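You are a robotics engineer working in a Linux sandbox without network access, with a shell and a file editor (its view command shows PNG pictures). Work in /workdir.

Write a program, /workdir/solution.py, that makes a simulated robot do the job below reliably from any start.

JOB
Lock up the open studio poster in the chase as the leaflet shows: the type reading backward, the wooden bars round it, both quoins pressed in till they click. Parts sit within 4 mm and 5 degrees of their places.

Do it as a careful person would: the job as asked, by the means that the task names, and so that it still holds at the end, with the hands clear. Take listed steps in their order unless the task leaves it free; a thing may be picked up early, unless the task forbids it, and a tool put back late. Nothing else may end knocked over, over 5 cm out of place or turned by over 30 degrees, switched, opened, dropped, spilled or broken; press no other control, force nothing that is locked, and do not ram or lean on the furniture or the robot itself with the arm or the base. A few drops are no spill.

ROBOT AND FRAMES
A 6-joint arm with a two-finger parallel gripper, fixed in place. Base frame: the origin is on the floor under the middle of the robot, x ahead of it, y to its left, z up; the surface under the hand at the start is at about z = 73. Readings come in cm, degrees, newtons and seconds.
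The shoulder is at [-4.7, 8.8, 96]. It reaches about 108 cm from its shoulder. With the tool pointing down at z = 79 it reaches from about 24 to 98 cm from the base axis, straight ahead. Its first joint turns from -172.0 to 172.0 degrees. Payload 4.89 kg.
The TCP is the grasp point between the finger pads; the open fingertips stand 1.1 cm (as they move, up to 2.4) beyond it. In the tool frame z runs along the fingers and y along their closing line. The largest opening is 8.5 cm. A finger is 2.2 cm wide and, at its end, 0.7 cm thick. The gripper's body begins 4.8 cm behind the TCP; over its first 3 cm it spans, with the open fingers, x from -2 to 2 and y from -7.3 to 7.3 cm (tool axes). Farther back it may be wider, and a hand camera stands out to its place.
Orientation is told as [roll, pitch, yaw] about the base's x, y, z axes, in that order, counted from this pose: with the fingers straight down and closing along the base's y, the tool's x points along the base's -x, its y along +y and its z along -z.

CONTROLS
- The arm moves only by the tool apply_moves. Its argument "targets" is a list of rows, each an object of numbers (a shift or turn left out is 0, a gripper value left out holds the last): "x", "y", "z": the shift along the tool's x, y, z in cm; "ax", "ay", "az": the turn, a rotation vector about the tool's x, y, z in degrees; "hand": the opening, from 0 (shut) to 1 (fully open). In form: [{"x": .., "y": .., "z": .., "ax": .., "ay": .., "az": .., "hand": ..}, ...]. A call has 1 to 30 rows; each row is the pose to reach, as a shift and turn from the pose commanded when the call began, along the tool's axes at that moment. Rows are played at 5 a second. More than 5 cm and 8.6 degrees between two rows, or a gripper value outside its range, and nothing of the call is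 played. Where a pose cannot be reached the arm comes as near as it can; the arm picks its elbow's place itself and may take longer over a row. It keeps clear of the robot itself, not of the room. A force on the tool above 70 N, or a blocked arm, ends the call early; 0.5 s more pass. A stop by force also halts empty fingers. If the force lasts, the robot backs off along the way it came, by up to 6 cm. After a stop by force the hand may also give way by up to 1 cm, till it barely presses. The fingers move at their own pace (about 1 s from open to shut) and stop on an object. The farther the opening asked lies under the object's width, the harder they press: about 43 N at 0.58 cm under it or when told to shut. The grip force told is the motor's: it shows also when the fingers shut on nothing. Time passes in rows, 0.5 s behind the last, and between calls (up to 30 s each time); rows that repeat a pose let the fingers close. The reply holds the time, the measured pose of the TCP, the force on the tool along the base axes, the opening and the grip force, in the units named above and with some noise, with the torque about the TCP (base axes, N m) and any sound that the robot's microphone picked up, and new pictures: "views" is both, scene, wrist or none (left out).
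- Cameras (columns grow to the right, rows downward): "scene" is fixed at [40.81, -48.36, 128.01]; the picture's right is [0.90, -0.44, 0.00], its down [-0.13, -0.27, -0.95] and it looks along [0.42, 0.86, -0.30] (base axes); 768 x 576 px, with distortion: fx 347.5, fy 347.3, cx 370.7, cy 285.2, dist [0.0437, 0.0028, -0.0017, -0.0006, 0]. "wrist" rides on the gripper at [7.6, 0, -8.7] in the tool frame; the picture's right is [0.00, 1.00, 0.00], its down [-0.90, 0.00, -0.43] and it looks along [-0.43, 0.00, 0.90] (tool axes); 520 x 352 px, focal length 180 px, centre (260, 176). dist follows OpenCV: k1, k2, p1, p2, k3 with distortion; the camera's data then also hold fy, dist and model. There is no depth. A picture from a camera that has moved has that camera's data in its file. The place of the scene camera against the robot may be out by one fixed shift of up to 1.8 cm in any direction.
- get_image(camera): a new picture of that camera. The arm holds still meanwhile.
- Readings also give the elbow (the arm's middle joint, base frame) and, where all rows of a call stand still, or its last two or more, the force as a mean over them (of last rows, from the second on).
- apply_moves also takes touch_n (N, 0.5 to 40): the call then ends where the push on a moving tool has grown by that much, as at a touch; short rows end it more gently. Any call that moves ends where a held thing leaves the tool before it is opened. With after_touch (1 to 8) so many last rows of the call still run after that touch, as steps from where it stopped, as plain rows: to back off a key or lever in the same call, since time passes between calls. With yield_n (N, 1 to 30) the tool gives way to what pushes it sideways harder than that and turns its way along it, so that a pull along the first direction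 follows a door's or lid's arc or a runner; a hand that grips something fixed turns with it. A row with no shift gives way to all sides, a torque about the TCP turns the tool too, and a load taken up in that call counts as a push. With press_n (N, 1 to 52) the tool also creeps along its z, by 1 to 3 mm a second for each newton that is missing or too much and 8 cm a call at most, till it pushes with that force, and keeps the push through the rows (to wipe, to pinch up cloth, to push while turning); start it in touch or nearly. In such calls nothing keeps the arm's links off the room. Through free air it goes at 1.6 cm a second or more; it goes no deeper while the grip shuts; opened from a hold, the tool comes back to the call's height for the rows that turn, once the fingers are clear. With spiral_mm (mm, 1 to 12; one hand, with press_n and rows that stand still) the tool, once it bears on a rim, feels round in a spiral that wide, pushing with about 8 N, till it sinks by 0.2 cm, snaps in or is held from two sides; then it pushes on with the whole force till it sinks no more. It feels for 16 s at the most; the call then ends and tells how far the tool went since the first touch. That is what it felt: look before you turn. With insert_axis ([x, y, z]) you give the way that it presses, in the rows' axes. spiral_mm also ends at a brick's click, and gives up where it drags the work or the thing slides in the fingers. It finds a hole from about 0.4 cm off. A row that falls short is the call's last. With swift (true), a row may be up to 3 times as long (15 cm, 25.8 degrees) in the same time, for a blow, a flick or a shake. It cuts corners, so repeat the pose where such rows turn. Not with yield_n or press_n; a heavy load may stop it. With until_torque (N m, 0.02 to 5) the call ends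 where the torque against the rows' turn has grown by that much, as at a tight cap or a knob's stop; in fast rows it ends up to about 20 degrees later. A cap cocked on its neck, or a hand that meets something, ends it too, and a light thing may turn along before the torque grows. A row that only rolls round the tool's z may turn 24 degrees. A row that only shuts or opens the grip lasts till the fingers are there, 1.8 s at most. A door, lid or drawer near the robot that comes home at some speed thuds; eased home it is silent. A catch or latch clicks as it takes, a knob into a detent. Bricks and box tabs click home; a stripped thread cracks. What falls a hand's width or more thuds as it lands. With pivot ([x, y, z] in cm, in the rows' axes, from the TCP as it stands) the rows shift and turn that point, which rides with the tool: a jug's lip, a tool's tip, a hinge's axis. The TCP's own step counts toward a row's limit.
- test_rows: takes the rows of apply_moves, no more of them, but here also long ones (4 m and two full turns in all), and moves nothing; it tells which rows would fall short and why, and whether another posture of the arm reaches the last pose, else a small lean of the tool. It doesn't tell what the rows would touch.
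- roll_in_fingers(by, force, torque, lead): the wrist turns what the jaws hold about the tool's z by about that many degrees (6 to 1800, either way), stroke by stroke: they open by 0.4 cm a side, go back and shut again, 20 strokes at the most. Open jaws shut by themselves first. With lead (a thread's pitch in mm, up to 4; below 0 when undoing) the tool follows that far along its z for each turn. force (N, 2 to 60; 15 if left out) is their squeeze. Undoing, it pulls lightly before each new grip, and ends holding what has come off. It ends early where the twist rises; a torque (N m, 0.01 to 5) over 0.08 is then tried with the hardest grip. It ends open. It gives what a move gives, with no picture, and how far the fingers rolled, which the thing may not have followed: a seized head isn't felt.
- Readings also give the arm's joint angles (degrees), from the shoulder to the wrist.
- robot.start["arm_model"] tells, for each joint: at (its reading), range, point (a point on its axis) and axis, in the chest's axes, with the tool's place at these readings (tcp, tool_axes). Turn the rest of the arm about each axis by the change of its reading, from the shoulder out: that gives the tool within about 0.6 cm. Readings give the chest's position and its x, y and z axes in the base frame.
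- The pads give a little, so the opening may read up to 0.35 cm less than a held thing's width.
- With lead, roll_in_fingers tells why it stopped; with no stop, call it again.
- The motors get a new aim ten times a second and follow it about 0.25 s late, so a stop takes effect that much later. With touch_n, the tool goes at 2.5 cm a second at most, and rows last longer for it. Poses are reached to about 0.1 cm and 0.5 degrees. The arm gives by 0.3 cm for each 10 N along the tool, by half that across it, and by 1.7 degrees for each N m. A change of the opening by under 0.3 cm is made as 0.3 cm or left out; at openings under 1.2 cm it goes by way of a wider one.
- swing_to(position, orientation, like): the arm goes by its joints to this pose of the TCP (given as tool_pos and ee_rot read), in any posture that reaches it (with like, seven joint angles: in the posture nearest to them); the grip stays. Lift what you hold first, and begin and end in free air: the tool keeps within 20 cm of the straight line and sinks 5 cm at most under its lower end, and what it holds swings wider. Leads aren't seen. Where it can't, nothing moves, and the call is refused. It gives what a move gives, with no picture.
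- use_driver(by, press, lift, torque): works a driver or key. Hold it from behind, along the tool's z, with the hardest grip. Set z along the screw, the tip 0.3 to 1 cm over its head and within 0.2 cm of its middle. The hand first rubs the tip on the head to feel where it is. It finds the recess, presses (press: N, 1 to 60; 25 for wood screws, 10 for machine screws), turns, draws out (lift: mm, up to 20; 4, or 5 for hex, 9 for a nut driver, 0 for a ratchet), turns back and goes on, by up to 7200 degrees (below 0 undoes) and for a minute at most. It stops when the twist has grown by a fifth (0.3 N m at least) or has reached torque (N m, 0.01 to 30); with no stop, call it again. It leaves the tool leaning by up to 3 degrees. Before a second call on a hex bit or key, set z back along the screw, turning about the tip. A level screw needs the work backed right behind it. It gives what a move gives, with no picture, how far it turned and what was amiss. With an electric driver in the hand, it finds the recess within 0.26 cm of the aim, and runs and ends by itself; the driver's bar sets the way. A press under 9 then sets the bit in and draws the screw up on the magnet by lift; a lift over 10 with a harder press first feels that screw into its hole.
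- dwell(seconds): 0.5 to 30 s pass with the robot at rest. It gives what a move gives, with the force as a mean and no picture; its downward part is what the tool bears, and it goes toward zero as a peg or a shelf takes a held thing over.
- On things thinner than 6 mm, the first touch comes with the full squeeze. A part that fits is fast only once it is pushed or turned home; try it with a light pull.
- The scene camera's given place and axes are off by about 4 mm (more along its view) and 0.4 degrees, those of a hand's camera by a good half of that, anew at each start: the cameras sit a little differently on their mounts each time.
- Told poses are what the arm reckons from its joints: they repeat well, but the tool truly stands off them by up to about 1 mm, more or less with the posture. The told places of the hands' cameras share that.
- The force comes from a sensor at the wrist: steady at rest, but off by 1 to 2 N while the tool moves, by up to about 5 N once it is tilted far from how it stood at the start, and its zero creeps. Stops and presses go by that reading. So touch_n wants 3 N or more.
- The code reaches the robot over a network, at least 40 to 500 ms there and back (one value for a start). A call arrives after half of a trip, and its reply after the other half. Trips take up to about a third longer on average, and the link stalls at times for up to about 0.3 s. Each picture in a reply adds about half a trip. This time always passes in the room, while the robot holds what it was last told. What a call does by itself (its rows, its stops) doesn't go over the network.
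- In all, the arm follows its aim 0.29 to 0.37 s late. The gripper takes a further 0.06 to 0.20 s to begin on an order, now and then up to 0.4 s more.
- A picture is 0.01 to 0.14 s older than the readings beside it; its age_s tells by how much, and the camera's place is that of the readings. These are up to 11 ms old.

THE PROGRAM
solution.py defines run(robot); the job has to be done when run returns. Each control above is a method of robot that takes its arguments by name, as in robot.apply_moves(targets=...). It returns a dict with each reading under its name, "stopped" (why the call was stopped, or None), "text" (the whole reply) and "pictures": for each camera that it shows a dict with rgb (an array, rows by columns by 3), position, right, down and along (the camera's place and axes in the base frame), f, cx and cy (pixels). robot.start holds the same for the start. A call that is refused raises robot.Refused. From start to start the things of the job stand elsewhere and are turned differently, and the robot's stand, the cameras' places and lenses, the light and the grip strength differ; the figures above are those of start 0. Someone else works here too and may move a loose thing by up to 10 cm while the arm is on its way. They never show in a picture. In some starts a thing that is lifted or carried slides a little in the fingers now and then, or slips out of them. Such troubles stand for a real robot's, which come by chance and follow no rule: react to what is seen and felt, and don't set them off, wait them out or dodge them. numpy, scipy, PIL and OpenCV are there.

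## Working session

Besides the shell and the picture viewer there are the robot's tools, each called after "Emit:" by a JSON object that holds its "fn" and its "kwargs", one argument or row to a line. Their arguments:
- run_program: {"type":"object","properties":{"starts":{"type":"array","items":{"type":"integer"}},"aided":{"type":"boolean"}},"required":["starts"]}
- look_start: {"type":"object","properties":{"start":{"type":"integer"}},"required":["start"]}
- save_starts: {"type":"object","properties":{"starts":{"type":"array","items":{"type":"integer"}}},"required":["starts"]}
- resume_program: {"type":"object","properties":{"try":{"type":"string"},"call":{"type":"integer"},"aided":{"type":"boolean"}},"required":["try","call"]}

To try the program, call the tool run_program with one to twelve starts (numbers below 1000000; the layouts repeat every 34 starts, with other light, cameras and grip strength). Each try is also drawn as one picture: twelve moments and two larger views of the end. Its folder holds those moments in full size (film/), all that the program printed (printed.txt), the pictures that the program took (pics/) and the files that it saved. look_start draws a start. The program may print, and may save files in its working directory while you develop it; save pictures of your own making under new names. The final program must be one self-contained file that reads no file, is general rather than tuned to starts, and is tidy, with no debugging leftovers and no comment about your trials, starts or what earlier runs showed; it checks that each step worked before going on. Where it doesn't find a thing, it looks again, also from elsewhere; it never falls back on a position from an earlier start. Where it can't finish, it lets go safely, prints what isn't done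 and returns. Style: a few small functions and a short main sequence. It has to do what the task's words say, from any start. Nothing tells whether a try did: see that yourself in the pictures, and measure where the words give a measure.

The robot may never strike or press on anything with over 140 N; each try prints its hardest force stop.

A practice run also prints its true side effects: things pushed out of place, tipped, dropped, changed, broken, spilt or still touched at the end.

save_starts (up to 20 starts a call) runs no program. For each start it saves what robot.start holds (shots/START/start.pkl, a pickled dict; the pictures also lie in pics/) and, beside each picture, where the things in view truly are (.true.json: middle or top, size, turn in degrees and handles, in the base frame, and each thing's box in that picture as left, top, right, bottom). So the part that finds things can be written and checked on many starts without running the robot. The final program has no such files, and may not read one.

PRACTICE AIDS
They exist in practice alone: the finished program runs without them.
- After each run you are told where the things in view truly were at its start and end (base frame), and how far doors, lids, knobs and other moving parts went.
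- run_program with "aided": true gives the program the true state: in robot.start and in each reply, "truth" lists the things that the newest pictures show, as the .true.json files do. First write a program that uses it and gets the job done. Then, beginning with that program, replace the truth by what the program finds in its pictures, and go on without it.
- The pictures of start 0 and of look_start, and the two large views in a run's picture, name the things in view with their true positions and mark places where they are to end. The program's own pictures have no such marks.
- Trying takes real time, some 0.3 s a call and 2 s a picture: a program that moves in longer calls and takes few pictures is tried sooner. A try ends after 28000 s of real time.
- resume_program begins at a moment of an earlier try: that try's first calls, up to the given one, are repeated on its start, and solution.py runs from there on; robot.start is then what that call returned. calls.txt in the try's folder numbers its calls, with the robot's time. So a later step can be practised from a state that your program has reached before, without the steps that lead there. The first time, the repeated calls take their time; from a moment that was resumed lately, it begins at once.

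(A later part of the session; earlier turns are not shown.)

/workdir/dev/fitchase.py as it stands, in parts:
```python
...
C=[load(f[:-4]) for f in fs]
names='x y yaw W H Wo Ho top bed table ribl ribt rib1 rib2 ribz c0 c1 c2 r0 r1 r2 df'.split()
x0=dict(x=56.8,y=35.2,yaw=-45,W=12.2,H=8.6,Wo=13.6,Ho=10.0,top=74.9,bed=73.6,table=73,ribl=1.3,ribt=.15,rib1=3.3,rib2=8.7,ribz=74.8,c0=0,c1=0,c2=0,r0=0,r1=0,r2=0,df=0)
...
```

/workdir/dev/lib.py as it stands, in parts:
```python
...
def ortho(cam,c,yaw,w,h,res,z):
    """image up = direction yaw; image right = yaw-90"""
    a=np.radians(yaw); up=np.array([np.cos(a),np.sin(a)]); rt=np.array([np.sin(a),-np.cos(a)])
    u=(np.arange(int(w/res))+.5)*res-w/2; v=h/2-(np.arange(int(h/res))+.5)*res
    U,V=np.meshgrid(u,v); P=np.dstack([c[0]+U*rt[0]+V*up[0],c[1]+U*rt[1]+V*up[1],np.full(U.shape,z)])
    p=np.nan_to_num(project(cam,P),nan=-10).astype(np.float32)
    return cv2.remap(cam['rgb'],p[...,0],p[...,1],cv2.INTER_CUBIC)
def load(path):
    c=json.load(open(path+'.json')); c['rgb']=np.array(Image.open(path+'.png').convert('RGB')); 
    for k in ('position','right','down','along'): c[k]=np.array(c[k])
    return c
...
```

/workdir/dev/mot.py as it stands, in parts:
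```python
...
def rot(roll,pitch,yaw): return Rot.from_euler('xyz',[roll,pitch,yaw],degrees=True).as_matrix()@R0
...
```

```bash
cd /workdir; grep -E "^WALL |TOP|RESYNC" runs/007_start0/printed.txt;  head -15 runs/007_start0/printed.txt | cut -c1-66; sed -i "s#^fs=.*#fs=sorted(glob.glob('runs/007_start0/pics/*wrist.png'))[1:]#; s/x0=dict(x=56.4,y=35.7/x0=dict(x=56.8,y=35.2/" dev/fitchase.py; python3 dev/fitchase.py | cut -c1-400 | tail -19
```

```text
WALL [ 0.7 -0.7] 135.2 z 76.51 11.201 11.201 [-3.25, 1.61, 0.7] [0.2, -0.2, 135.4] 0.0
WALL [-0.7  0.7] 135.2 z 76.43 10.868 10.875 [2.53, -0.47, 0.0] [0.1, 0.0, 135.4] 0.0
WALL [ 0.7 -0.7] -44.8 z 76.49 11.208 11.215 [-3.08, 2.14, 0.49] [0.2, 0.2, -44.9] 0.0
WALL [-0.7  0.7] -44.8 z 76.46 10.89 10.89 [2.32, -0.92, 0.52] [-0.2, -0.2, -45.0] 0.0
WALL [0.7 0.7] 45.2 z 76.52 7.375 7.375 [-1.69, -2.31, 1.27] [0.0, 0.2, 45.4] 0.0
WALL [-0.7 -0.7] 45.2 z 76.44 7.46 7.467 [1.12, 3.19, 0.12] [0.0, -0.4, 45.0] 0.0
WALL [0.7 0.7] -134.8 z 76.44 7.382 7.389 [-2.29, -2.15, 0.77] [0.0, -0.4, -134.5] 0.0
WALL [-0.7 -0.7] -134.8 z 76.51 7.439 7.425 [1.64, 3.35, 0.35] [-0.2, 0.3, -135.0] 0.0
WALL [ 0.7 -0.7] 45.2 z 76.2 11.073 11.073 [-3.2, 1.9, 1.3] [0.0, 0.1, 45.2] 0.0
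WALL [-0.7  0.7] 45.2 z 76.19 10.691 10.691 [2.64, -0.52, 0.86] [-0.2, 0.0, 45.2] 0.0
WALL [ 0.7 -0.7] 45.2 z 76.54 11.179 11.186 [-3.29, 1.9, 2.51] [-0.1, 0.1, 45.2] 0.0
WALL [-0.7  0.7] 45.2 z 76.51 10.854 10.861 [2.57, -1.19, 0.27] [0.0, -0.3, 45.2] 0.0
WALL [ 0.7 -0.7] 45.2 z 76.81 11.696 11.696 [-3.27, 1.78, 0.59] [0.2, 0.2, 45.2] 0.0
WALL [-0.7  0.7] 45.2 z 76.82 11.356 11.363 [2.48, -1.19, -0.21] [0.0, 0.1, 45.1] 0.0
WALL [ 0.7 -0.7] 45.2 z 76.95 11.674 11.689 [-3.02, 2.1, 0.41] [0.0, 0.0, 45.2] 0.0
WALL [-0.7  0.7] 45.2 z 77.0 11.37 11.37 [2.95, -1.51, -0.51] [-0.3, -0.1, 45.1] 0.0
WALL [ 0.7 -0.7] 45.2 z 77.15 11.731 11.731 [-2.72, 2.74, 1.53] [0.4, 0.2, 45.2] 0.0
WALL [-0.7  0.7] 45.2 z 77.13 11.406 11.413 [2.4, -0.98, 0.35] [-0.3, -0.1, 45.2] 0.0
TOP 77.27 [-0.4, 0.4, 1.5]
TOP 77.25 [0.4, 0.5, 0.9]
TOP 77.3 [-0.1, 0.8, 0.8]
TOP 76.07 [-0.5, 1.3, 0.7]
TOP 76.07 [0.4, 0.5, 0.4]
go [56.84 35.17 90.  ] err [-0.01  0.   -0.02] [ 0.1  0.1 -0.1] F 
go [54.79 29.53 84.  ] err [-0.01 -0.06 -0.01] [0.  0.1 0.1] F [0.
go [56.16 33.29 81.  ] err [-0.03 -0.05  0.01] [ 0.2 -0.2  0.1] F 
go [58.89 29.53 84.  ] err [ 0.03 -0.    0.  ] [0. 0. 0.] F [-0.1,
go [57.52 33.29 81.  ] err [ 0.03 -0.02  0.04] [ 0.  -0.2  0. ] F 
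go [62.48 33.12 84.  ] err [-0.01  0.   -0.04] [0.  0.  0.1] F [-1
go [58.72 34.49 81.  ] err [0.05 0.02 0.05] [-0.2 -0.1  0.1] F [-0
go [62.48 37.22 84.  ] err [-0.03 -0.04  0.03] [0. 0. 0.] F [-0.5,
go [58.72 35.85 81.  ] err [-0.02 -0.06 -0.03] [ 0.  -0.2  0. ] F 
go [58.89 40.81 84.  ] err [-0.02 -0.02  0.  ] [ 0.1  0.  -0.3] F 
go [57.52 37.05 81.  ] err [0.02 0.02 0.03] [-0.1 -0.2 -0.1] F [-1
go [54.79 40.81 84.  ] err [ 0.02 -0.03 -0.02] [-0.2 -0.1 -0.1] F 
go [56.16 37.05 81.  ] err [-0.02  0.    0.07] [-0.1  0.  -0.2] F 
go [51.2  37.22 84.  ] err [ 0.05 -0.02 -0.01] [-0.2 -0.3  0.1] F 
go [54.96 35.85 81.  ] err [-0.01  0.05 -0.01] [ 0.1  0.1 -0. ] F 
3869 0.2 {'x': 56.839, 'y': 35.152, 'yaw': -45.086, 'W': 12.133, 'H': 8.524, 'Wo': 13.482, 'Ho': 9.878, 'top': 74.809, 'bed': 73.689, 'table': 73.0, 'ribl': 1.382, 'ribt': 0.183, 'rib1': 3.235, 'rib2': 8.724, 'ribz': 74.801, 'c0': 0.05, 'c1': 0.107, 'c2': -0.179, 'r0': 0.116, 'r1': -0.109, 'r2': 0.033, 'df': 0.0}
3867 0.202 {'x': 56.839, 'y': 35.151, 'yaw': -45.092, 'W': 12.136, 'H': 8.527, 'Wo': 13.484, 'Ho': 9.88, 'top': 74.802, 'bed': 73.681, 'table': 73.0, 'ribl': 1.382, 'ribt': 0.183, 'rib1': 3.235, 'rib2': 8.725, 'ribz': 74.796, 'c0': 0.05, 'c1': 0.105, 'c2': -0.176, 'r0': 0.116, 'r1': -0.11, 'r2': 0.038, 'df': 0.0}
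3791 0.187 {'x': 56.837, 'y': 35.149, 'yaw': -45.09, 'W': 12.194, 'H': 8.566, 'Wo': 13.551, 'Ho': 9.93, 'top': 74.678, 'bed': 73.568, 'table': 73.0, 'ribl': 1.387, 'ribt': 0.184, 'rib1': 3.249, 'rib2': 8.764, 'ribz': 74.679, 'c0': 0.051, 'c1': 0.125, 'c2': 0.039, 'r0': 0.25, 'r1': -0.112, 'r2': 0.035, 'df': -1.876}
3776 0.189 {'x': 56.837, 'y': 35.149, 'yaw': -45.097, 'W': 12.194, 'H': 8.566, 'Wo': 13.55, 'Ho': 9.929, 'top': 74.683, 'bed': 73.572, 'table': 73.0, 'ribl': 1.389, 'ribt': 0.185, 'rib1': 3.249, 'rib2': 8.764, 'ribz': 74.686, 'c0': 0.056, 'c1': 0.123, 'c2': 0.024, 'r0': 0.24, 'r1': -0.123, 'r2': 0.038, 'df': -1.76}
0:-0.09 1:-0.15 2:-0.37 3:+0.01 8:+0.11 9:-0.13 10:+0.89 11:-0.18 12:-0.37 13:+0.05 14:-0.36 15:+0.05
0:-0.70 1:+0.06 2:+0.35 3:+0.10 8:+0.01 9:-0.05 10:+1.08 11:+0.14 12:-0.54 13:+0.20 14:-0.14 15:-0.00
0:+0.02 1:-0.00 2:-0.04 8:+0.24 9:-0.11 10:-0.43 12:-0.20 13:+0.17 14:-0.08
0:+0.15 2:+0.12 3:+0.25 8:+0.45 10:+1.03 11:+0.04 12:-0.10 13:+0.05 14:-0.01 15:-0.15
0:-0.50 1:-0.03 2:+0.34 8:+0.39 9:-0.14 10:-0.49 12:-0.69 13:+0.06 14:+0.18
0:-0.19 2:+0.07 3:-0.16 8:+0.41 10:+0.89 11:-0.08 12:-0.49 13:-0.13 14:-0.06 15:+0.01
0:-0.56 1:-0.11 2:-0.07 3:-0.10 8:+0.63 9:-0.07 10:-0.79 11:-0.16 12:-1.06 13:+0.13 14:-0.16 15:-0.05
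0:-0.57 1:-0.19 3:-0.03 8:+0.42 9:-0.10 10:-0.63 11:+0.00 12:-1.08 13:+0.09 14:+0.04 15:+0.21
0:-0.37 1:+0.22 2:+0.12 3:+0.15 8:+0.51 9:+0.13 10:-0.55 11:-0.15 12:-0.60 13:+0.19 14:+0.06 15:+0.10
0:-0.55 1:-0.06 3:-0.20 8:+0.42 9:-0.03 10:-0.72 11:-0.42 12:-0.46 13:-0.00 14:+0.01 15:-0.03
0:-0.20 2:+0.06 3:+0.15 8:+0.36 10:-0.53 11:-0.11 12:-0.27 14:+0.07 15:+0.17
0:-0.19 1:-0.12 8:+0.40 9:+0.00 10:-0.34 12:-0.25 13:-0.28 14:+0.14 15:+0.21
0:+0.04 2:+0.30 3:-0.02 8:+0.24 10:-0.20 11:-0.21 12:-0.19 14:+0.01 15:+0.01
0:-0.45 1:+0.06 2:+0.15 8:+0.33 9:+0.03 10:+1.19 12:-0.16 13:+0.06 14:-0.49 15:+0.16
1:-0.20 2:+0.15 3:+0.12 8:+0.58 9:-0.22 10:-0.60 11:+0.06 12:-1.19 13:+0.04 14:-0.02 15:+0.30
```

```bash
cd /workdir; python3 - <<'EOF'
import sys,glob,re; sys.path.insert(0,'dev')
from lib import *
from mot import *
fs=sorted(glob.glob('runs/007_start0/pics/*wrist.png'))[1:15]
L=[l for l in open('runs/007_start0/printed.txt') if l.startswith('go')][1:15]
k=0
for y in (-110,-70,-20,20,70,110,160):
  for pit in (0,15):
    v=[np.array(list(map(float,s.split()))) for s in re.findall(r'\[([^\]]*)\]',L[k])[:3]]
    p=v[0]+v[1]; R=rot(*(np.array([0,pit,y])+v[2])); c=load(fs[k][:-4]); k+=1
    print(y,pit,(R.T@(c['position']-p)).round(2),(R.T@c['right']).round(4),(R.T@c['along']).round(4))
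EOF
```

```text
-110 0 [ 7.64 -0.1  -8.62] [-0.0014  1.0001  0.0017] [-0.4297 -0.0021  0.903 ]
-110 15 [ 7.61 -0.07 -8.63] [-0.0011  1.      0.0013] [-0.4291 -0.0017  0.9033]
-70 0 [ 7.65 -0.03 -8.62] [-9.e-04  1.e+00 -1.e-04] [-4.285e-01 -3.000e-04  9.035e-01]
-70 15 [ 7.65 -0.04 -8.62] [-1.e-03  1.e+00  4.e-04] [-4.279e-01 -7.000e-04  9.038e-01]
-20 0 [ 7.66  0.07 -8.64] [-1.2e-03  1.0e+00 -9.0e-04] [-4.293e-01  4.000e-04  9.032e-01]
-20 15 [ 7.62  0.04 -8.57] [-5.0e-04  1.0e+00 -1.2e-03] [-4.285e-01  9.000e-04  9.035e-01]
20 0 [ 7.6   0.08 -8.6 ] [-7.0e-04  1.0e+00 -2.8e-03] [-0.4303  0.0023  0.9026]
20 15 [ 7.57  0.11 -8.64] [-5.0e-04  1.0e+00 -2.6e-03] [-0.4292  0.0021  0.9032]
70 0 [ 7.52  0.06 -8.64] [-8.0000e-04  1.0001e+00 -1.7000e-03] [-0.4308  0.0013  0.9025]
70 15 [ 7.49  0.07 -8.63] [-7.0e-04  1.0e+00 -2.6e-03] [-0.4307  0.0021  0.9024]
110 0 [ 7.47  0.05 -8.6 ] [-1.1000e-03  1.0001e+00 -3.0000e-04] [-4.327e-01 -2.000e-04  9.016e-01]
110 15 [ 7.44  0.06 -8.63] [-9.e-04  1.e+00  4.e-04] [-4.311e-01 -7.000e-04  9.023e-01]
160 0 [ 7.49 -0.07 -8.62] [-1.8e-03  1.0e+00  5.0e-04] [-0.432  -0.0013  0.9019]
160 15 [ 7.46 -0.04 -8.62] [-9.0e-04  1.0e+00  1.6e-03] [-0.432  -0.0018  0.9018]
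```

```bash
cd /workdir; python3 - <<'EOF'
s=open('dev/fitchase.py').read()
s=s.replace("names='x y","""import re
from mot import rot
L=[l for l in open('runs/007_start0/printed.txt') if l.startswith('go')][1:15]
C=C[:14];k=0
for y in (-110,-70,-20,20,70,110,160):
  for pit in (0,15):
    v=[np.array(list(map(float,s.split()))) for s in re.findall(r'\\[([^\\]]*)\\]',L[k])[:3]]
    p=v[0]+v[1]; R=rot(*(np.array([0,pit,y])+v[2])); a=np.radians(25.5)
    C[k].update(position=p+R@[7.6,0,-8.7],right=R@[0,1,0],down=R@[-np.cos(a),0,-np.sin(a)],along=R@[-np.sin(a),0,np.cos(a)]);k+=1
names='x y""",1)
open('dev/fitchase2.py','w').write(s)
EOF
python3 dev/fitchase2.py | cut -c1-400 | tail -18 | head -8
```

```text
3593 0.235 {'x': 56.931, 'y': 35.032, 'yaw': -45.013, 'W': 12.096, 'H': 8.502, 'Wo': 13.439, 'Ho': 9.846, 'top': 74.954, 'bed': 73.831, 'table': 73.0, 'ribl': 1.372, 'ribt': 0.183, 'rib1': 3.231, 'rib2': 8.707, 'ribz': 74.934, 'c0': 0.045, 'c1': 0.134, 'c2': -0.182, 'r0': 0.11, 'r1': -0.099, 'r2': 0.002, 'df': 0.0}
3592 0.235 {'x': 56.931, 'y': 35.032, 'yaw': -45.011, 'W': 12.095, 'H': 8.501, 'Wo': 13.437, 'Ho': 9.845, 'top': 74.955, 'bed': 73.83, 'table': 73.0, 'ribl': 1.372, 'ribt': 0.184, 'rib1': 3.23, 'rib2': 8.706, 'ribz': 74.935, 'c0': 0.044, 'c1': 0.135, 'c2': -0.18, 'r0': 0.113, 'r1': -0.097, 'r2': 0.001, 'df': 0.0}
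3563 0.226 {'x': 56.931, 'y': 35.03, 'yaw': -44.998, 'W': 12.133, 'H': 8.524, 'Wo': 13.482, 'Ho': 9.879, 'top': 74.867, 'bed': 73.753, 'table': 73.0, 'ribl': 1.368, 'ribt': 0.186, 'rib1': 3.24, 'rib2': 8.733, 'ribz': 74.853, 'c0': 0.043, 'c1': 0.142, 'c2': -0.06, 'r0': 0.185, 'r1': -0.087, 'r2': -0.016, 'df': -0.979}
3539 0.226 {'x': 56.931, 'y': 35.03, 'yaw': -44.996, 'W': 12.139, 'H': 8.526, 'Wo': 13.489, 'Ho': 9.883, 'top': 74.856, 'bed': 73.743, 'table': 73.0, 'ribl': 1.368, 'ribt': 0.186, 'rib1': 3.241, 'rib2': 8.737, 'ribz': 74.844, 'c0': 0.045, 'c1': 0.145, 'c2': -0.042, 'r0': 0.201, 'r1': -0.093, 'r2': -0.016, 'df': -1.145}
0:-0.12 1:+0.04 2:+0.07 3:+0.01 8:+0.12 9:-0.04 10:+1.22 11:-0.20 12:-0.34 13:+0.27 14:-0.04 15:+0.01
0:-0.53 1:-0.15 2:+0.11 3:+0.12 8:-0.01 9:-0.34 10:+1.22 11:+0.12 12:-0.42 13:+0.03 14:-0.17 15:+0.07
0:-0.02 1:-0.06 2:-0.05 8:+0.39 9:-0.20 10:-0.42 12:-0.03 13:+0.12 14:-0.13
0:-0.08 2:+0.04 3:-0.07 8:+0.30 10:+1.04 11:-0.23 12:-0.10 13:+0.20 14:-0.08 15:-0.39
```

```bash
cd /workdir
python3 - <<'EOF'
import sys,glob; sys.path.insert(0,'dev')
from lib import *
ims=[]
for s in range(20):
    d=pickle.load(open(f'shots/{s}/start.pkl','rb'))
    im=ortho(d['pictures']['scene'],(50,0),0,280,180,1,73).astype(np.float32)
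    b=np.log((im[...,2]+4)/(im[...,0]+4))
    m=cv2.morphologyEx((b>.2).astype(np.uint8),cv2.MORPH_OPEN,np.ones((3,3),np.uint8))
    n,l,st,ce=cv2.connectedComponentsWithStats(m);k=1+st[1:,4].argmax()
    w=d['pictures']['wrist']['rgb'].astype(np.float32);bw=np.log((w[...,2]+4)/(w[...,0]+4))
    print(s,np.sort(st[1:,4])[::-1][:3],(140-ce[k][1]).round(),(140-ce[k][0]).round(),np.median(b[l==k]).round(2),'wrist',np.median(w[bw>.2],0),np.percentile(bw[bw>.2],[5,50,95]).round(2))
    o=im.astype(np.uint8);o[l==k,0]=255;ims.append(o)
Image.fromarray(np.vstack([np.hstack(ims[i*5:i*5+5]) for i in range(4)])).save('dev/m1.png')
EOF
```

```text
0 [2549 2135  104] 93.0 18.0 0.28 wrist [114. 131. 145.] [0.2  0.23 0.26]
1 [4756] 52.0 59.0 0.29 wrist [154. 177. 196.] [0.2  0.23 0.27]
2 [2793 2434  437] 73.0 31.0 0.39 wrist [109. 131. 156.] [0.27 0.36 0.4 ]
3 [3220 2372  493] 80.0 33.0 0.41 wrist [128. 148. 160.] [0.2  0.21 0.24]
4 [5358   35] 63.0 57.0 0.36 wrist [134. 158. 178.] [0.23 0.28 0.31]
5 [3411 1994  504] 77.0 32.0 0.38 wrist [ 96. 124. 153.] [0.24 0.46 0.51]
6 [2503 1991  529] 85.0 27.0 0.31 wrist [152. 178. 199.] [0.22 0.27 0.32]
7 [5557  518   54] 64.0 52.0 0.4 wrist [126. 159. 187.] [0.3  0.39 0.44]
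8 [5011  787   63] 66.0 54.0 0.41 wrist [110. 141. 171.] [0.25 0.43 0.48]
9 [1098  757  352] 89.0 14.0 0.24 wrist [147. 169. 184.] [0.2  0.22 0.26]
10 [5078  194  102] 55.0 58.0 0.29 wrist [141. 172. 198.] [0.26 0.33 0.37]
11 [4894   36   14] 71.0 55.0 0.28 wrist [112. 132. 149.] [0.23 0.28 0.32]
12 [5506  196   12] 63.0 45.0 0.29 wrist [152. 169. 192.] [0.2  0.23 0.26]
13 [5121  550  435] 57.0 50.0 0.36 wrist [125. 151. 183.] [0.29 0.37 0.41]
14 [5620  138] 44.0 65.0 0.39 wrist [121. 147. 167.] [0.26 0.31 0.35]
15 [2679 2008  501] 94.0 26.0 0.33 wrist [145. 172. 203.] [0.27 0.33 0.37]
16 [770 587 459] 25.0 64.0 0.22 wrist [121. 138. 152.] [0.2  0.22 0.25]
17 [4913  781   32] 68.0 53.0 0.31 wrist [140. 165. 187.] [0.24 0.29 0.33]
18 [5550  139   78] 49.0 -59.0 0.31 wrist [155. 180. 205.] [0.23 0.27 0.31]
19 [4703  223  165] 63.0 47.0 0.34 wrist [116. 140. 160.] [0.24 0.31 0.35]
```

View /workdir/dev/m1.png

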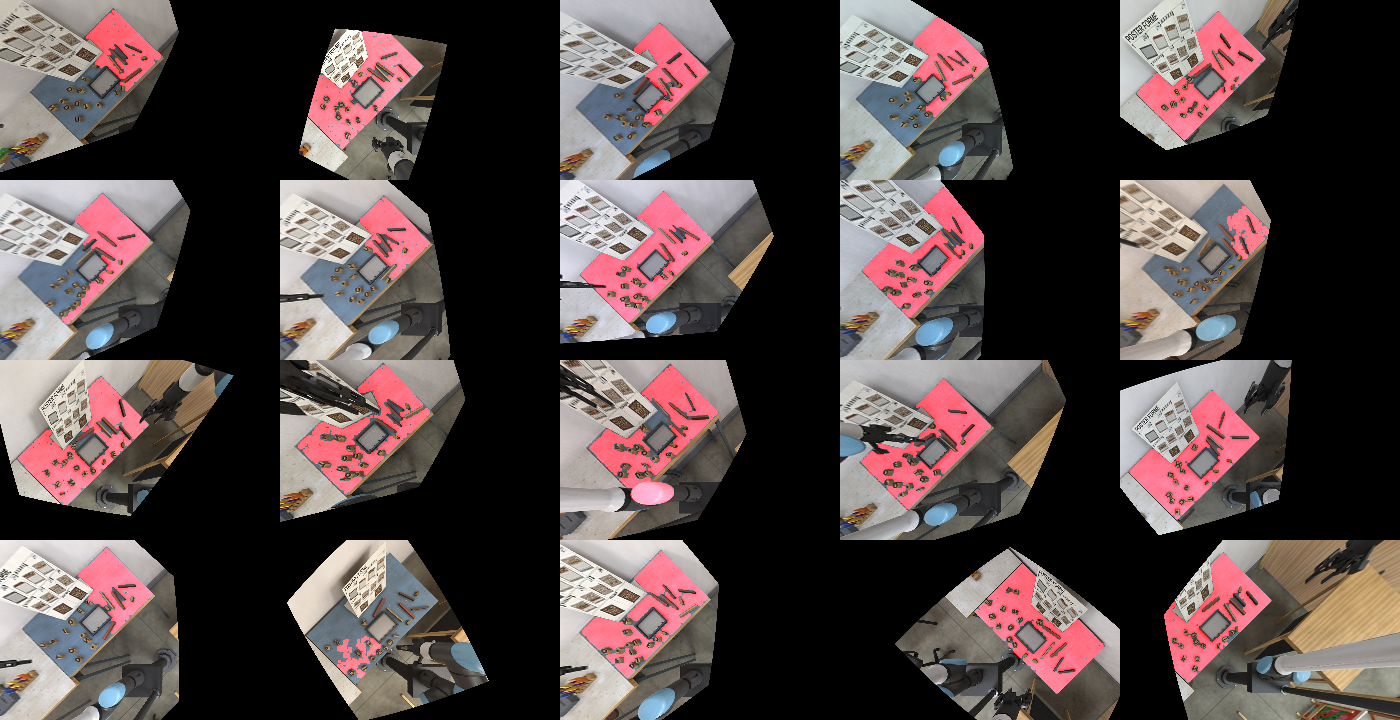

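```bash
cd /workdir; mkdir -p src; cat > src/a_models.py <<'EOF'
"""Lock up the OPEN STUDIO poster forme in the chase, step by step as the leaflet shows.

Units are cm, degrees and newtons; poses are 4 x 4 matrices.
Chase frame: origin in the middle of the bed, x along the lines of type, y away from the quoins.
Part frames: origin in the middle of the underside, axes as the part lies in the chase.
Hand frame: origin at the TCP, x away from the camera, y along the closing line, z up the fingers.
"""
import itertools

import cv2
import numpy as np
from scipy.optimize import least_squares
from scipy.spatial.transform import Rotation


class Trouble(Exception):
    """A step that did not work."""


# ---------------------------------------------------------------- geometry

def pose(x=0.0, y=0.0, z=0.0, yaw=0.0, pitch=0.0, roll=0.0):
    cy, cp, cr = np.cos(np.radians([yaw, pitch, roll]))
    sy, sp, sr = np.sin(np.radians([yaw, pitch, roll]))
    return np.array([[cy * cp, cy * sp * sr - sy * cr, cy * sp * cr + sy * sr, x],
                     [sy * cp, sy * sp * sr + cy * cr, sy * sp * cr - cy * sr, y],
                     [-sp, cp * sr, cp * cr, z],
                     [0, 0, 0, 1]])


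def unpose(T):
    """The arguments of pose() that give T."""
    angles = [np.arctan2(T[1, 0], T[0, 0]), -np.arcsin(np.clip(T[2, 0], -1, 1)), np.arctan2(T[2, 1], T[2, 2])]
    return np.r_[T[:3, 3], np.degrees(angles)]


inv = np.linalg.inv


def apply(T, points):
    return np.asarray(points, float) @ T[:3, :3].T + T[:3, 3]


def wrap(angle, period=360):
    return (angle + period / 2) % period - period / 2


def raised(T, height):
    return pose(z=height) @ T


def corners(box):
    return np.array(list(itertools.product(*zip(*box))), float)


# ---------------------------------------------------------------- the parts

class Shape:
    """A rigid thing made of boxes (low corner, high corner), with an optional raised letter on the first box."""

    def __init__(self, name, boxes, letter=(), symmetric=True):
        self.name, self.symmetric = name, symmetric
        self.boxes = np.array(boxes, float)
        self.corners = np.vstack([corners(box) for box in self.boxes])
        self.size = self.boxes[0, 1] - self.boxes[0, 0]
        self.letter = [np.array(ring, float) for ring in letter]
        self.top = self.corners[:, 2].max() + (RELIEF if letter else 0)
        samples = []
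        for (x0, y0, z0), (x1, y1, z1) in self.boxes:
            samples += edge_samples([(x0, y0), (x1, y0), (x1, y1), (x0, y1)], z0, z1, 1)
        for ring in self.letter:
            samples += edge_samples(ring, self.size[2], self.top, -1)
        self.points, self.tangents, self.faces_a, self.faces_b, self.signs = map(np.array, zip(*samples))


def edge_samples(ring, z0, z1, sign):
    """Points on the edges of a prism over an anticlockwise ring, with their direction and both faces' normals."""
    ring, up, samples = np.array(ring, float), np.array([0.0, 0, 1]), []
    steps = np.roll(ring, -1, 0) - ring
    along = np.c_[steps / np.linalg.norm(steps, axis=1)[:, None], np.zeros(len(ring))]
    out = np.cross(along, up)
    for i, start in enumerate(ring):
        edges = [(np.r_[start, z0], np.r_[steps[i], 0], out[i], -up), (np.r_[start, z1], np.r_[steps[i], 0], out[i], up),
                 (np.r_[start, z0], up * (z1 - z0), out[i], out[i - 1])]
        for origin, step, face_a, face_b in edges:
            length = np.linalg.norm(step)
            if length > 0.45:
                count = int(np.clip(length / 0.3, 1, 40))
                for s in np.linspace(0.22, length - 0.22, count) if count > 1 else [length / 2]:
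                    samples.append((origin + step * s / length, step / length, face_a, face_b, sign))
    return samples


def slab(width, depth, height, z=0.0):
    return (-width / 2, -depth / 2, z), (width / 2, depth / 2, z + height)


def half_turned(points):
    return points + [(-x, -y) for x, y in points]


def octagon(x, y, cut):
    return half_turned([(x, cut - y), (x, y - cut), (x - cut, y), (cut - x, y)])


def block(name, width, *letter, symmetric=False):
    return Shape(name, [slab(width, 5.0, 2.0)], letter, symmetric)


RELIEF = 0.3
STAR = block("star", 3.0, [((0.72, 1.43)[k % 2] * np.cos(k * np.pi / 6), (0.72, 1.43)[k % 2] * np.sin(k * np.pi / 6))
                           for k in range(12)], symmetric=True)
TYPE_O = block("letter O", 4.2, octagon(1.9, 2.3, 0.82), octagon(1.15, 1.55, 0.38)[::-1], symmetric=True)
TYPE_I = block("letter I", 1.8, half_turned([(0.375, -2.3), (0.375, 2.3)]), symmetric=True)
TYPE_N = block("letter N", 4.6, half_turned([(-2.1, -2.3), (-1.35, -2.3), (-1.35, -1.93), (1.35, 0.77), (1.35, -2.3),
                                             (2.1, -2.3)]), symmetric=True)
TYPE_S = block("letter S", 3.4, half_turned([(1.5, 0.25), (1.5, 1.65), (0.8, 2.3), (-0.8, 2.3), (-1.5, 1.65), (-1.5, 0.85),
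                                             (-0.75, 0.85), (-0.75, 1.33), (-0.5, 1.55), (0.5, 1.55), (0.75, 1.33),
                                             (0.75, 0.75)]), symmetric=True)
TYPE_P = block("letter P", 3.2, [(0.65, -2.3), (1.4, -2.3), (1.4, 2.3), (-0.55, 2.3), (-1.4, 1.45), (-1.4, 0.3),
                                 (-0.55, -0.57), (0.65, -0.57)],
               [(0.65, 0.18), (-0.25, 0.18), (-0.65, 0.6), (-0.65, 1.15), (-0.25, 1.55), (0.65, 1.55)])
TYPE_E = block("letter E", 2.8, [(-1.2, -2.3), (1.2, -2.3), (1.2, 2.3), (-1.2, 2.3), (-1.2, 1.55), (0.45, 1.55), (0.45, 0.375),
                                 (-0.85, 0.375), (-0.85, -0.375), (0.45, -0.375), (0.45, -1.55), (-1.2, -1.55)])
TYPE_T = block("letter T", 3.6, [(-0.375, -2.3), (0.375, -2.3), (0.375, 1.55), (1.6, 1.55), (1.6, 2.3), (-1.6, 2.3),
                                 (-1.6, 1.55), (-0.375, 1.55)])
TYPE_U = block("letter U", 3.8, [(-0.9, -2.3), (0.9, -2.3), (1.7, -1.5), (1.7, 2.3), (0.95, 2.3), (0.95, -1.17), (0.57, -1.55),
                                 (-0.57, -1.55), (-0.95, -1.17), (-0.95, 2.3), (-1.7, 2.3), (-1.7, -1.5)])
TYPE_D = block("letter D", 4.0, [(-0.75, -2.3), (1.8, -2.3), (1.8, 2.3), (-0.75, 2.3), (-1.8, 1.25), (-1.8, -1.25)],
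               [(1.05, -1.55), (-0.42, -1.55), (-1.05, -0.92), (-1.05, 0.92), (-0.42, 1.55), (1.05, 1.55)])
BAR = Shape("furniture bar", [slab(20.8, 2.0, 1.6)])
REGLET = Shape("reglet", [slab(20.8, 1.2, 1.6)])
STICK = Shape("side stick", [slab(16.8, 1.6, 1.6)])
QUOIN = Shape("quoin", [slab(5.0, 1.6, 1.4), slab(3.6, 1.2, 0.8, z=1.4)])

UPPER_LINE = [STAR, TYPE_N, TYPE_E, TYPE_P, TYPE_O, STAR]
LOWER_LINE = [TYPE_O, TYPE_I, TYPE_D, TYPE_U, TYPE_T, TYPE_S]
BLOCKS = list(dict.fromkeys(UPPER_LINE + LOWER_LINE))

HALF_X, HALF_Y, WALL, WALL_TOP, BED = 12.15, 8.53, 1.35, 1.2, 0.6
RIBS, RIB_LENGTH = (-8.75, -3.25, 3.25, 8.75), 1.4
CHASE = Shape("chase", [((-HALF_X - WALL, y, -BED), (HALF_X + WALL, y + WALL, WALL_TOP)) for y in (HALF_Y, -HALF_Y - WALL)]
              + [((x, -HALF_Y - WALL, -BED), (x + WALL, HALF_Y + WALL, WALL_TOP)) for x in (HALF_X, -HALF_X - WALL)]
              + [((x - 0.18, -HALF_Y, 0), (x + 0.18, RIB_LENGTH - HALF_Y, WALL_TOP)) for x in RIBS])
EOF
python3 - <<'EOF'
import re
s=open('/workdir/src/a_models.py').read()
# walls stand on the bed's level inside; the outside reaches the table
s=s.replace('''CHASE = Shape("chase", [((-HALF_X - WALL, y, -BED), (HALF_X + WALL, y + WALL, WALL_TOP)) for y in (HALF_Y, -HALF_Y - WALL)]
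              + [((x, -HALF_Y - WALL, -BED), (x + WALL, HALF_Y + WALL, WALL_TOP)) for x in (HALF_X, -HALF_X - WALL)]
''','''OUTER_X, OUTER_Y = HALF_X + WALL, HALF_Y + WALL
CHASE = Shape("chase", [slab(2 * OUTER_X, 2 * OUTER_Y, BED, z=-BED)]
              + [((-OUTER_X, y, 0), (OUTER_X, y + WALL, WALL_TOP)) for y in (HALF_Y, -OUTER_Y)]
              + [((x, -OUTER_Y, 0), (x + WALL, OUTER_Y, WALL_TOP)) for x in (HALF_X, -OUTER_X)]
''')
open('/workdir/src/a_models.py','w').write(s)
EOF
cat > src/b_arm.py <<'EOF'


# ---------------------------------------------------------------- the arm

OPEN, PAD = 8.5, 1.1
BASE_AXIS, SHOULDER_Z, SIDE_OFFSET, WRIST_LINK, HAND_LENGTH, ARM_LENGTH = np.array([6.0, 0]), 96.0, 13.4, 10.0, 24.2, 80.8


def tip_length(opening):
    """How far the fingertips stand beyond the TCP."""
    return np.interp(opening, [0, 1.7, 3.4, 5.1, 6.8, OPEN], [2.40, 2.44, 2.33, 2.06, 1.67, 1.10])


def bearing(point):
    """The first joint's angle that puts the wrist over a point."""
    x, y = point[:2] - BASE_AXIS
    return np.degrees(np.arctan2(y, x) - np.arcsin(SIDE_OFFSET / max(np.hypot(x, y), SIDE_OFFSET)))


def reachable(hand):
    wrist = apply(hand, [0, 0, HAND_LENGTH])
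    plane = pose(*BASE_AXIS, SHOULDER_Z, bearing(wrist))
    link = np.cross(plane[:3, 1], hand[:3, 2])
    link /= np.linalg.norm(link)
    forearm_end = apply(inv(plane), wrist - WRIST_LINK * link)
    last_joint = np.degrees(np.arccos(np.clip(link @ hand[:3, 0], -1, 1)))
    return 20 < forearm_end[0] and np.hypot(forearm_end[0], forearm_end[2]) < ARM_LENGTH and last_joint < 166


class Arm:
    """Moves the hand to poses in the base frame, never winding the wrist through its stop."""

    def __init__(self, robot):
        self.robot, self.reply, self.grip = robot, robot.start, OPEN
        self.aim = self.hand

    @property
    def hand(self):
        return pose(*self.reply["tool_pos"], *self.reply["ee_rot"][::-1])

    @property
    def opening(self):
        return self.reply["gripper_width"]

    def move(self, goal, grip=None, step=4.0, hold=0, **options):
        """Go to a pose in steps of at most `step` cm. Tells whether the hand got there unhindered."""
        start, end = unpose(self.aim), unpose(goal)
        for p in (start, end):
            p[3] = bearing(p) + wrap(p[3] - bearing(p))
        count = int(max(1, np.ceil(np.linalg.norm((end - start)[:3]) / step), np.ceil(np.linalg.norm((end - start)[3:]) / 8)))
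        if count + hold > 30:
            return (self.move(pose(*(start + end) / 2), grip, step, **options)
                    and self.move(goal, grip, step, hold, **options))
        self.grip = self.grip if grip is None else float(np.clip(grip, 0, OPEN))
        rows = []
        for i in range(1, count + hold + 1):
            delta = inv(self.aim) @ pose(*(start + (end - start) * min(1, i / count)))
            values = np.r_[delta[:3, 3], Rotation.from_matrix(delta[:3, :3]).as_rotvec(degrees=True)] * ([-1, 1, -1] * 2)
            rows.append(dict(zip(("x", "y", "z", "ax", "ay", "az"), values.tolist()), hand=self.grip / OPEN))
        self.reply = self.robot.apply_moves(targets=rows, **options)
        return self.track(start, end)

    def track(self, start, end):
        """Keep up with the pose that the robot takes as commanded, which the next rows count from."""
        now, way = unpose(self.hand), (end - start)[:3]
        if self.reply["stopped"] and way.any():
            end = start + (end - start) * np.clip((now - start)[:3] @ way / (way @ way), 0, 1)
        error = np.r_[(now - end)[:3], wrap((now - end)[3:])]
        astray = np.linalg.norm(error[:3]) > 1.5 or np.abs(error[3:]).max() > 4
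        loaded = np.linalg.norm(self.reply["force"]) > 4.5
        self.aim = pose(*(end + error * (1 if astray else 0 if loaded else 0.2)))
        return not (self.reply["stopped"] or astray)

    def set_grip(self, opening):
        self.move(self.aim, opening, hold=2)

    def feel(self, goal, force=4.0, step=0.15):
        """Creep toward a pose. Tells whether something was touched on the way."""
        return not self.move(goal, step=step, touch_n=force)

    def travel(self, goal, height, grip=None, **options):
        """Go to a pose by way of a safe height of the TCP."""
        way = [raised(self.aim, height - self.aim[2, 3])] if self.aim[2, 3] < height - 0.3 else []
        way += [raised(goal, height - goal[2, 3])] if goal[2, 3] < height - 0.3 else []
        if not (all(self.move(p, grip) for p in way) and self.move(goal, grip, **options)):
            raise Trouble("the arm was held up on its way")
EOF
cat > src/c_vision.py <<'EOF'


# ---------------------------------------------------------------- pictures

NOMINAL_MOUNT = pose(-7.6, 0, 8.7, pitch=-25.5) @ np.array([[0.0, 1, 0, 0], [1, 0, 0, 0], [0, 0, -1, 0], [0, 0, 0, 1]])


def hand_boxes(opening):
    """Boxes in the hand frame that hold the fingers, their links and the gripper's body."""
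    tip, boxes = tip_length(opening), [((-2, -7.3, 4.8), (2, 7.3, 8))]
    for inner, outer, half, z0, z1 in ((0, 0.65, PAD, 0, 0.55), (0, 1.4, PAD, 0.55, 4), (-0.3, 3.5, 1.9, 3.7, 9)):
        for side in (-1, 1):
            y0, y1 = sorted((side * (opening / 2 + inner), side * (opening / 2 + outer)))
            boxes.append(((-half, y0, z0 - tip), (half, y1, z1 - tip)))
    return np.array(boxes)


def warmth(rgb):
    return np.log((rgb[..., 0] + 6.0) / (rgb[..., 2] + 6.0))


def sample(image, uv):
    uv = np.nan_to_num(uv, nan=-99).astype(np.float32)
    return cv2.remap(image, uv[..., 0], uv[..., 1], cv2.INTER_LINEAR)


class View:
    """A picture of the hand's camera, placed by the arm's own reading and the camera's mount."""

    def __init__(self, arm, mount):
        picture = arm.reply["pictures"]["wrist"]
        self.rgb, self.hand, self.mount = picture["rgb"].astype(np.float32), arm.hand, mount
        self.focal, self.centre = picture["f"], np.array([picture["cx"], picture["cy"]]) - 0.5
        self.free = np.zeros(self.rgb.shape[:2], np.float32)
        self.free[2:-2, 2:-2] = 1
        for box in hand_boxes(arm.opening) + [[-0.08] * 3, [0.08] * 3]:
            cv2.fillConvexPoly(self.free, self.outline(self.hand, box).round().astype(np.int32), 0)

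    @property
    def eye(self):
        return (self.hand @ self.mount)[:3, 3]

    def project(self, points):
        seen = apply(inv(self.hand @ self.mount), points)
        return self.focal * seen[..., :2] / np.maximum(seen[..., 2:], 0.5) + self.centre

    def outline(self, T, box):
        return cv2.convexHull(self.project(apply(T, corners(box))).astype(np.float32))[:, 0]

    def on_level(self, uv, z):
        """Where the rays through some pixels meet a level plane."""
        rays = np.c_[(uv - self.centre) / self.focal, np.ones(len(uv))] @ (self.hand @ self.mount)[:3, :3].T
        return self.eye + rays * ((z - self.eye[2]) / np.minimum(rays[:, 2:], -0.05))


def plan_grid(frame, half_x, half_y, cell):
    """A regular grid of points in a frame's xy plane: x along the columns, y along the rows."""
    x, y = np.meshgrid(np.arange(-half_x, half_x + cell / 2, cell), np.arange(-half_y, half_y + cell / 2, cell))
    return apply(frame, np.dstack([x, y, 0 * x]))


def hidden(points, eye, boxes):
    """Which points have one of the boxes between them and the eye (all in one frame)."""
    rays = (eye - points)[:, None] + 1e-9
    a, b = (boxes[:, 0] + 0.01 - points[:, None]) / rays, (boxes[:, 1] - 0.01 - points[:, None]) / rays
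    enter, leave = np.minimum(a, b).max(2), np.maximum(a, b).min(2)
    return ((leave > enter) & (leave > 0)).any(1)


def find_edges(view, image, shape, T, reach, wanted):
    """Match a shape's outlines with steps in an image: model points, the pixels found and the outlines' normals."""
    eye = apply(inv(T), view.eye)
    facing_a, facing_b = (((eye - shape.points) * normals).sum(1) > 0 for normals in (shape.faces_a, shape.faces_b))
    keep = (facing_a != facing_b) & wanted & ~hidden(shape.points, eye, shape.boxes)
    points, tangents, outward = shape.points[keep], shape.tangents[keep], (shape.faces_a + shape.faces_b)[keep]
    if not len(points):
        return points, points[:, :2], points[:, :2], 0
    uv = view.project(apply(T, points))
    along = view.project(apply(T, points + 0.01 * tangents)) - uv
    along /= np.linalg.norm(along, axis=1, keepdims=True) + 1e-9
    normal = along[:, ::-1] * [1, -1]
    normal *= np.sign(((view.project(apply(T, points + 0.01 * outward)) - uv) * normal).sum(1, keepdims=True))
    offsets = np.arange(-reach - 0.5, reach + 0.6, 0.25)
    lines = uv[:, None] + normal[:, None] * offsets[:, None]
    profile = sum(sample(image, lines + along[:, None] * s) for s in (-1, 0, 1)) / 3
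    steps = np.maximum((profile[:, :-4] - profile[:, 4:]) * shape.signs[keep, None], 0)
    peak = (steps * (1 - 0.4 * (offsets[2:-2] / reach) ** 2)).argmax(1)
    weights = np.maximum(steps - 0.6 * steps[np.arange(len(peak)), peak, None], 0) * (abs(np.arange(steps.shape[1]) - peak[:, None]) < 6)
    found = uv + normal * ((weights @ offsets[2:-2]) / (weights.sum(1) + 1e-9))[:, None]
    in_sight = sample(view.free, lines).min(1) > 0.99
    good = in_sight & (steps.max(1) > 5) & (peak > 0) & (peak < steps.shape[1] - 1)
    return points[good], found[good], normal[good], in_sight.sum()


def fit_edges(views, images, shape, place, spread, reaches, wanted=True):
    """Adjust the parameters of place(), a pose, till the shape's outlines lie on the images' edges.

    Returns the pose and the share of the outlines in sight that then lie on an edge.
    """
    values, share = np.zeros(len(spread)), 0.0
    for reach in reaches:
        T = place(values)
        matches = [find_edges(view, image, shape, T, reach, wanted) for view, image in zip(views, images)]
        if sum(len(match[0]) for match in matches) < 8:
            return T, 0.0

        def misses(trial):
            T = place(trial)
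            return np.concatenate([((view.project(apply(T, points)) - found) * normal).sum(1)
                                   for view, (points, found, normal, _) in zip(views, matches)] + [0.3 * trial / spread])
        result = least_squares(misses, values, loss="cauchy", f_scale=reach / 4, x_scale=spread, max_nfev=8)
        values = result.x
        share = (abs(result.fun[:-len(values)]) < 0.8).sum() / sum(match[3] for match in matches)
    return place(values), share


# ---------------------------------------------------------------- finding the chase

def table_bearing(scene):
    """The direction in which the fixed camera sees the blue table."""
    points = plan_grid(pose(z=73), 120, 120, 1.5).reshape(-1, 3)
    points = points[(abs(np.hypot(*points[:, :2].T) - 85) < 35) & ((points - scene["position"]) @ scene["along"] > 10)]
    seen = (points - scene["position"]) @ np.array([scene["right"], scene["down"], scene["along"]]).T
    uv = scene["f"] * seen[:, :2] / seen[:, 2:] + [scene["cx"], scene["cy"]]
    rgb = sample(scene["rgb"].astype(np.float32), uv[None])[0]
    points, blueness = points[rgb.sum(1) > 90], -warmth(rgb[rgb.sum(1) > 90])
    x, y = points[blueness > np.percentile(blueness, 88) - 0.07, :2].mean(0) - BASE_AXIS
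    return np.degrees(np.arctan2(y, x))


def spot_chase(view, table_z):
    """Search a picture for a dark frame round a pale bed on the blue table. Returns a pose and a score."""
    cell, features = 0.5, np.dstack([np.log(view.rgb.mean(2) + 6), 2 * warmth(view.rgb)]).astype(np.float32)
    local = abs(plan_grid(pose(), OUTER_X + 1.5, OUTER_Y + 1.5, cell))
    inside, within = ((local[..., 0] < x) & (local[..., 1] < y) for x, y in ((HALF_X, HALF_Y), (OUTER_X, OUTER_Y)))
    template = np.dstack([np.select([inside, within], [0.4, -0.6]), np.where(within, 0, -0.9)]).astype(np.float32)
    middle, best = apply(view.hand, [0, 0, 0]), (-1, None)
    for turn in range(-90, 90, 4):
        grid = plan_grid(pose(*middle[:2], table_z + BED + 0.8, unpose(view.hand)[3] - 90 + turn), 45, 45, cell)
        scores = cv2.matchTemplate(sample(features, view.project(grid)), template, cv2.TM_CCOEFF_NORMED)
        row, column = np.unravel_index(scores.argmax(), scores.shape)
        x, y, _ = grid[row + template.shape[0] // 2, column + template.shape[1] // 2]
        if scores.max() > best[0]:
            best = scores.max(), pose(x, y, table_z + BED, unpose(view.hand)[3] - 90 + turn)
    return best[::-1]


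def darkness(view):
    return cv2.GaussianBlur(255 - view.rgb.mean(2), (0, 0), 0.5)


def chase_outlines():
    """The chase's edge samples that lie on its inner or outer contours, not on seams between its boxes."""
    x, y, z = abs(CHASE.points).T
    level = CHASE.tangents[:, 2] == 0
    outer = (np.isclose(x, OUTER_X) | np.isclose(y, OUTER_Y)) & (z > 0)
    return level & (outer | ((x < HALF_X + 0.01) & (y < HALF_Y + 0.01) & (CHASE.points[:, 1] > 0.1 - HALF_Y) | (np.isclose(y, HALF_Y) & (x < HALF_X))))


def fit_chase(views, chase, with_mount):
    """Fit the chase's place and turn on the table, and with several views also the mount of the camera."""
    mount, images = views[0].mount, [darkness(view) for view in views]

    def place(values):
        for view in views if with_mount else ():
            view.mount = mount @ pose(*values[3:])
        return chase @ pose(values[0], values[1], 0, values[2])
    spread = [2, 2, 4] + ([0.3] * 3 + [0.4] * 3 if with_mount else [])
    return fit_edges(views, images, CHASE, place, np.array(spread), (6, 4, 3, 2, 2), chase_outlines())
EOF
cat > dev/shim.py <<'EOF'


# ================= DEV SHIM
import pickle as _pk, time as _tm, traceback as _tb
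class _Log:
    def __init__(s, r):
        s._r = r; s.start = r.start; s.Refused = r.Refused; s.log = [("start", {}, r.start)]
    def __getattr__(s, name):
        def call(**kw):
            o = getattr(s._r, name)(**kw); s.log.append((name, kw, o)); return o
        return call
def dbg(*a):
    print(f"[{len(_L.log)-1} {_L.log[-1][2].get('time_s')}]", *[np.round(x, 2) if isinstance(x, (np.ndarray, float)) else x for x in a])
_run = run
def run(robot):
    global _L
    _L = _Log(robot); t = _tm.process_time()
    try:
        _run(_L)
    except Exception:
        print(_tb.format_exc()[-1500:])
    finally:
        _pk.dump([(n, k, {a: b for a, b in o.items()}) for n, k, o in _L.log], open("log.pkl", "wb"))
        print("cpu", round(_tm.process_time() - t))
EOF
cat > dev/survey_main.py <<'EOF'


def look_at(arm, mount, point, distance, yaw=None, pitches=(5, -5, -15, -25, -35)):
    yaw = bearing(point) + 10 if yaw is None else yaw
    for pitch in pitches:
        hand = pose(*point, yaw, pitch) @ pose(pitch=-8) @ pose(z=distance) @ pose(pitch=8) @ pose(7.6, 0, -8.7)
        if reachable(hand):
            arm.travel(hand, min(hand[2,3], 82), OPEN, hold=1, views="wrist")
            return View(arm, mount)

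def run(robot):
    arm = Arm(robot); mount = NOMINAL_MOUNT
    b = table_bearing(robot.start["pictures"]["scene"])
    p = apply(pose(*BASE_AXIS, 73, b), [60, 0, 0])
    v = look_at(arm, mount, p, 36, b)
    chase, score = spot_chase(v, 73.0)
    chase, share = fit_chase([v], chase, False)
    dbg("bearing", b, unpose(chase), score, share)
    arm.travel(chase @ pose(z=4, yaw=90), 82, 0)
    arm.feel(chase @ pose(z=1.5, yaw=90))
    chase[2, 3] = arm.hand[2, 3] - tip_length(0)
    views = []
    for turn, pitch, x, d in ((-50, 0, -4, 20), (25, 15, 0, 17), (70, -10, 5, 20), (115, 10, -5, 17), (160, -10, 0, 20), (215, 15, 3, 17)):
        views.append(look_at(arm, mount, apply(chase, [x, 0, 0]), d, unpose(chase)[3] + turn, [pitch]))
    views = [v for v in views if v]
    chase, share = fit_chase(views, chase, True)
    mount = views[0].mount
    dbg("chase", unpose(chase), share, unpose(inv(NOMINAL_MOUNT) @ mount), len(views))
    for x, y in ((-38, -8), (-38, 18), (0, 12), (38, 16), (38, -8), (0, -12)):
        v = look_at(arm, mount, apply(chase, [x, y, 0]), 27)
        dbg(x, y, v and unpose(v.hand))
    _pk.dump((chase, mount), open("cal.pkl", "wb"))
EOF
cat src/a_models.py src/b_arm.py src/c_vision.py dev/survey_main.py dev/shim.py > solution.py
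python3 - <<'EOF'
import pickle,solution as S,numpy as np
print(S.NOMINAL_MOUNT.round(2))
for s in range(20):
    d=pickle.load(open(f'shots/{s}/start.pkl','rb')); print(round(S.table_bearing(d['pictures']['scene'])),end=' ')
print(S.reachable(S.pose(97,0,79)),S.reachable(S.pose(99,0,79)))
EOF
```

```text
[[ 0.    0.9   0.43 -7.6 ]
 [ 1.    0.    0.    0.  ]
 [ 0.    0.43 -0.9   8.7 ]
 [ 0.    0.    0.    1.  ]]
33 51 53 44 45 43 43 43 44 38 49 43 38 47 58 38 37 45 -53 44 True False
```

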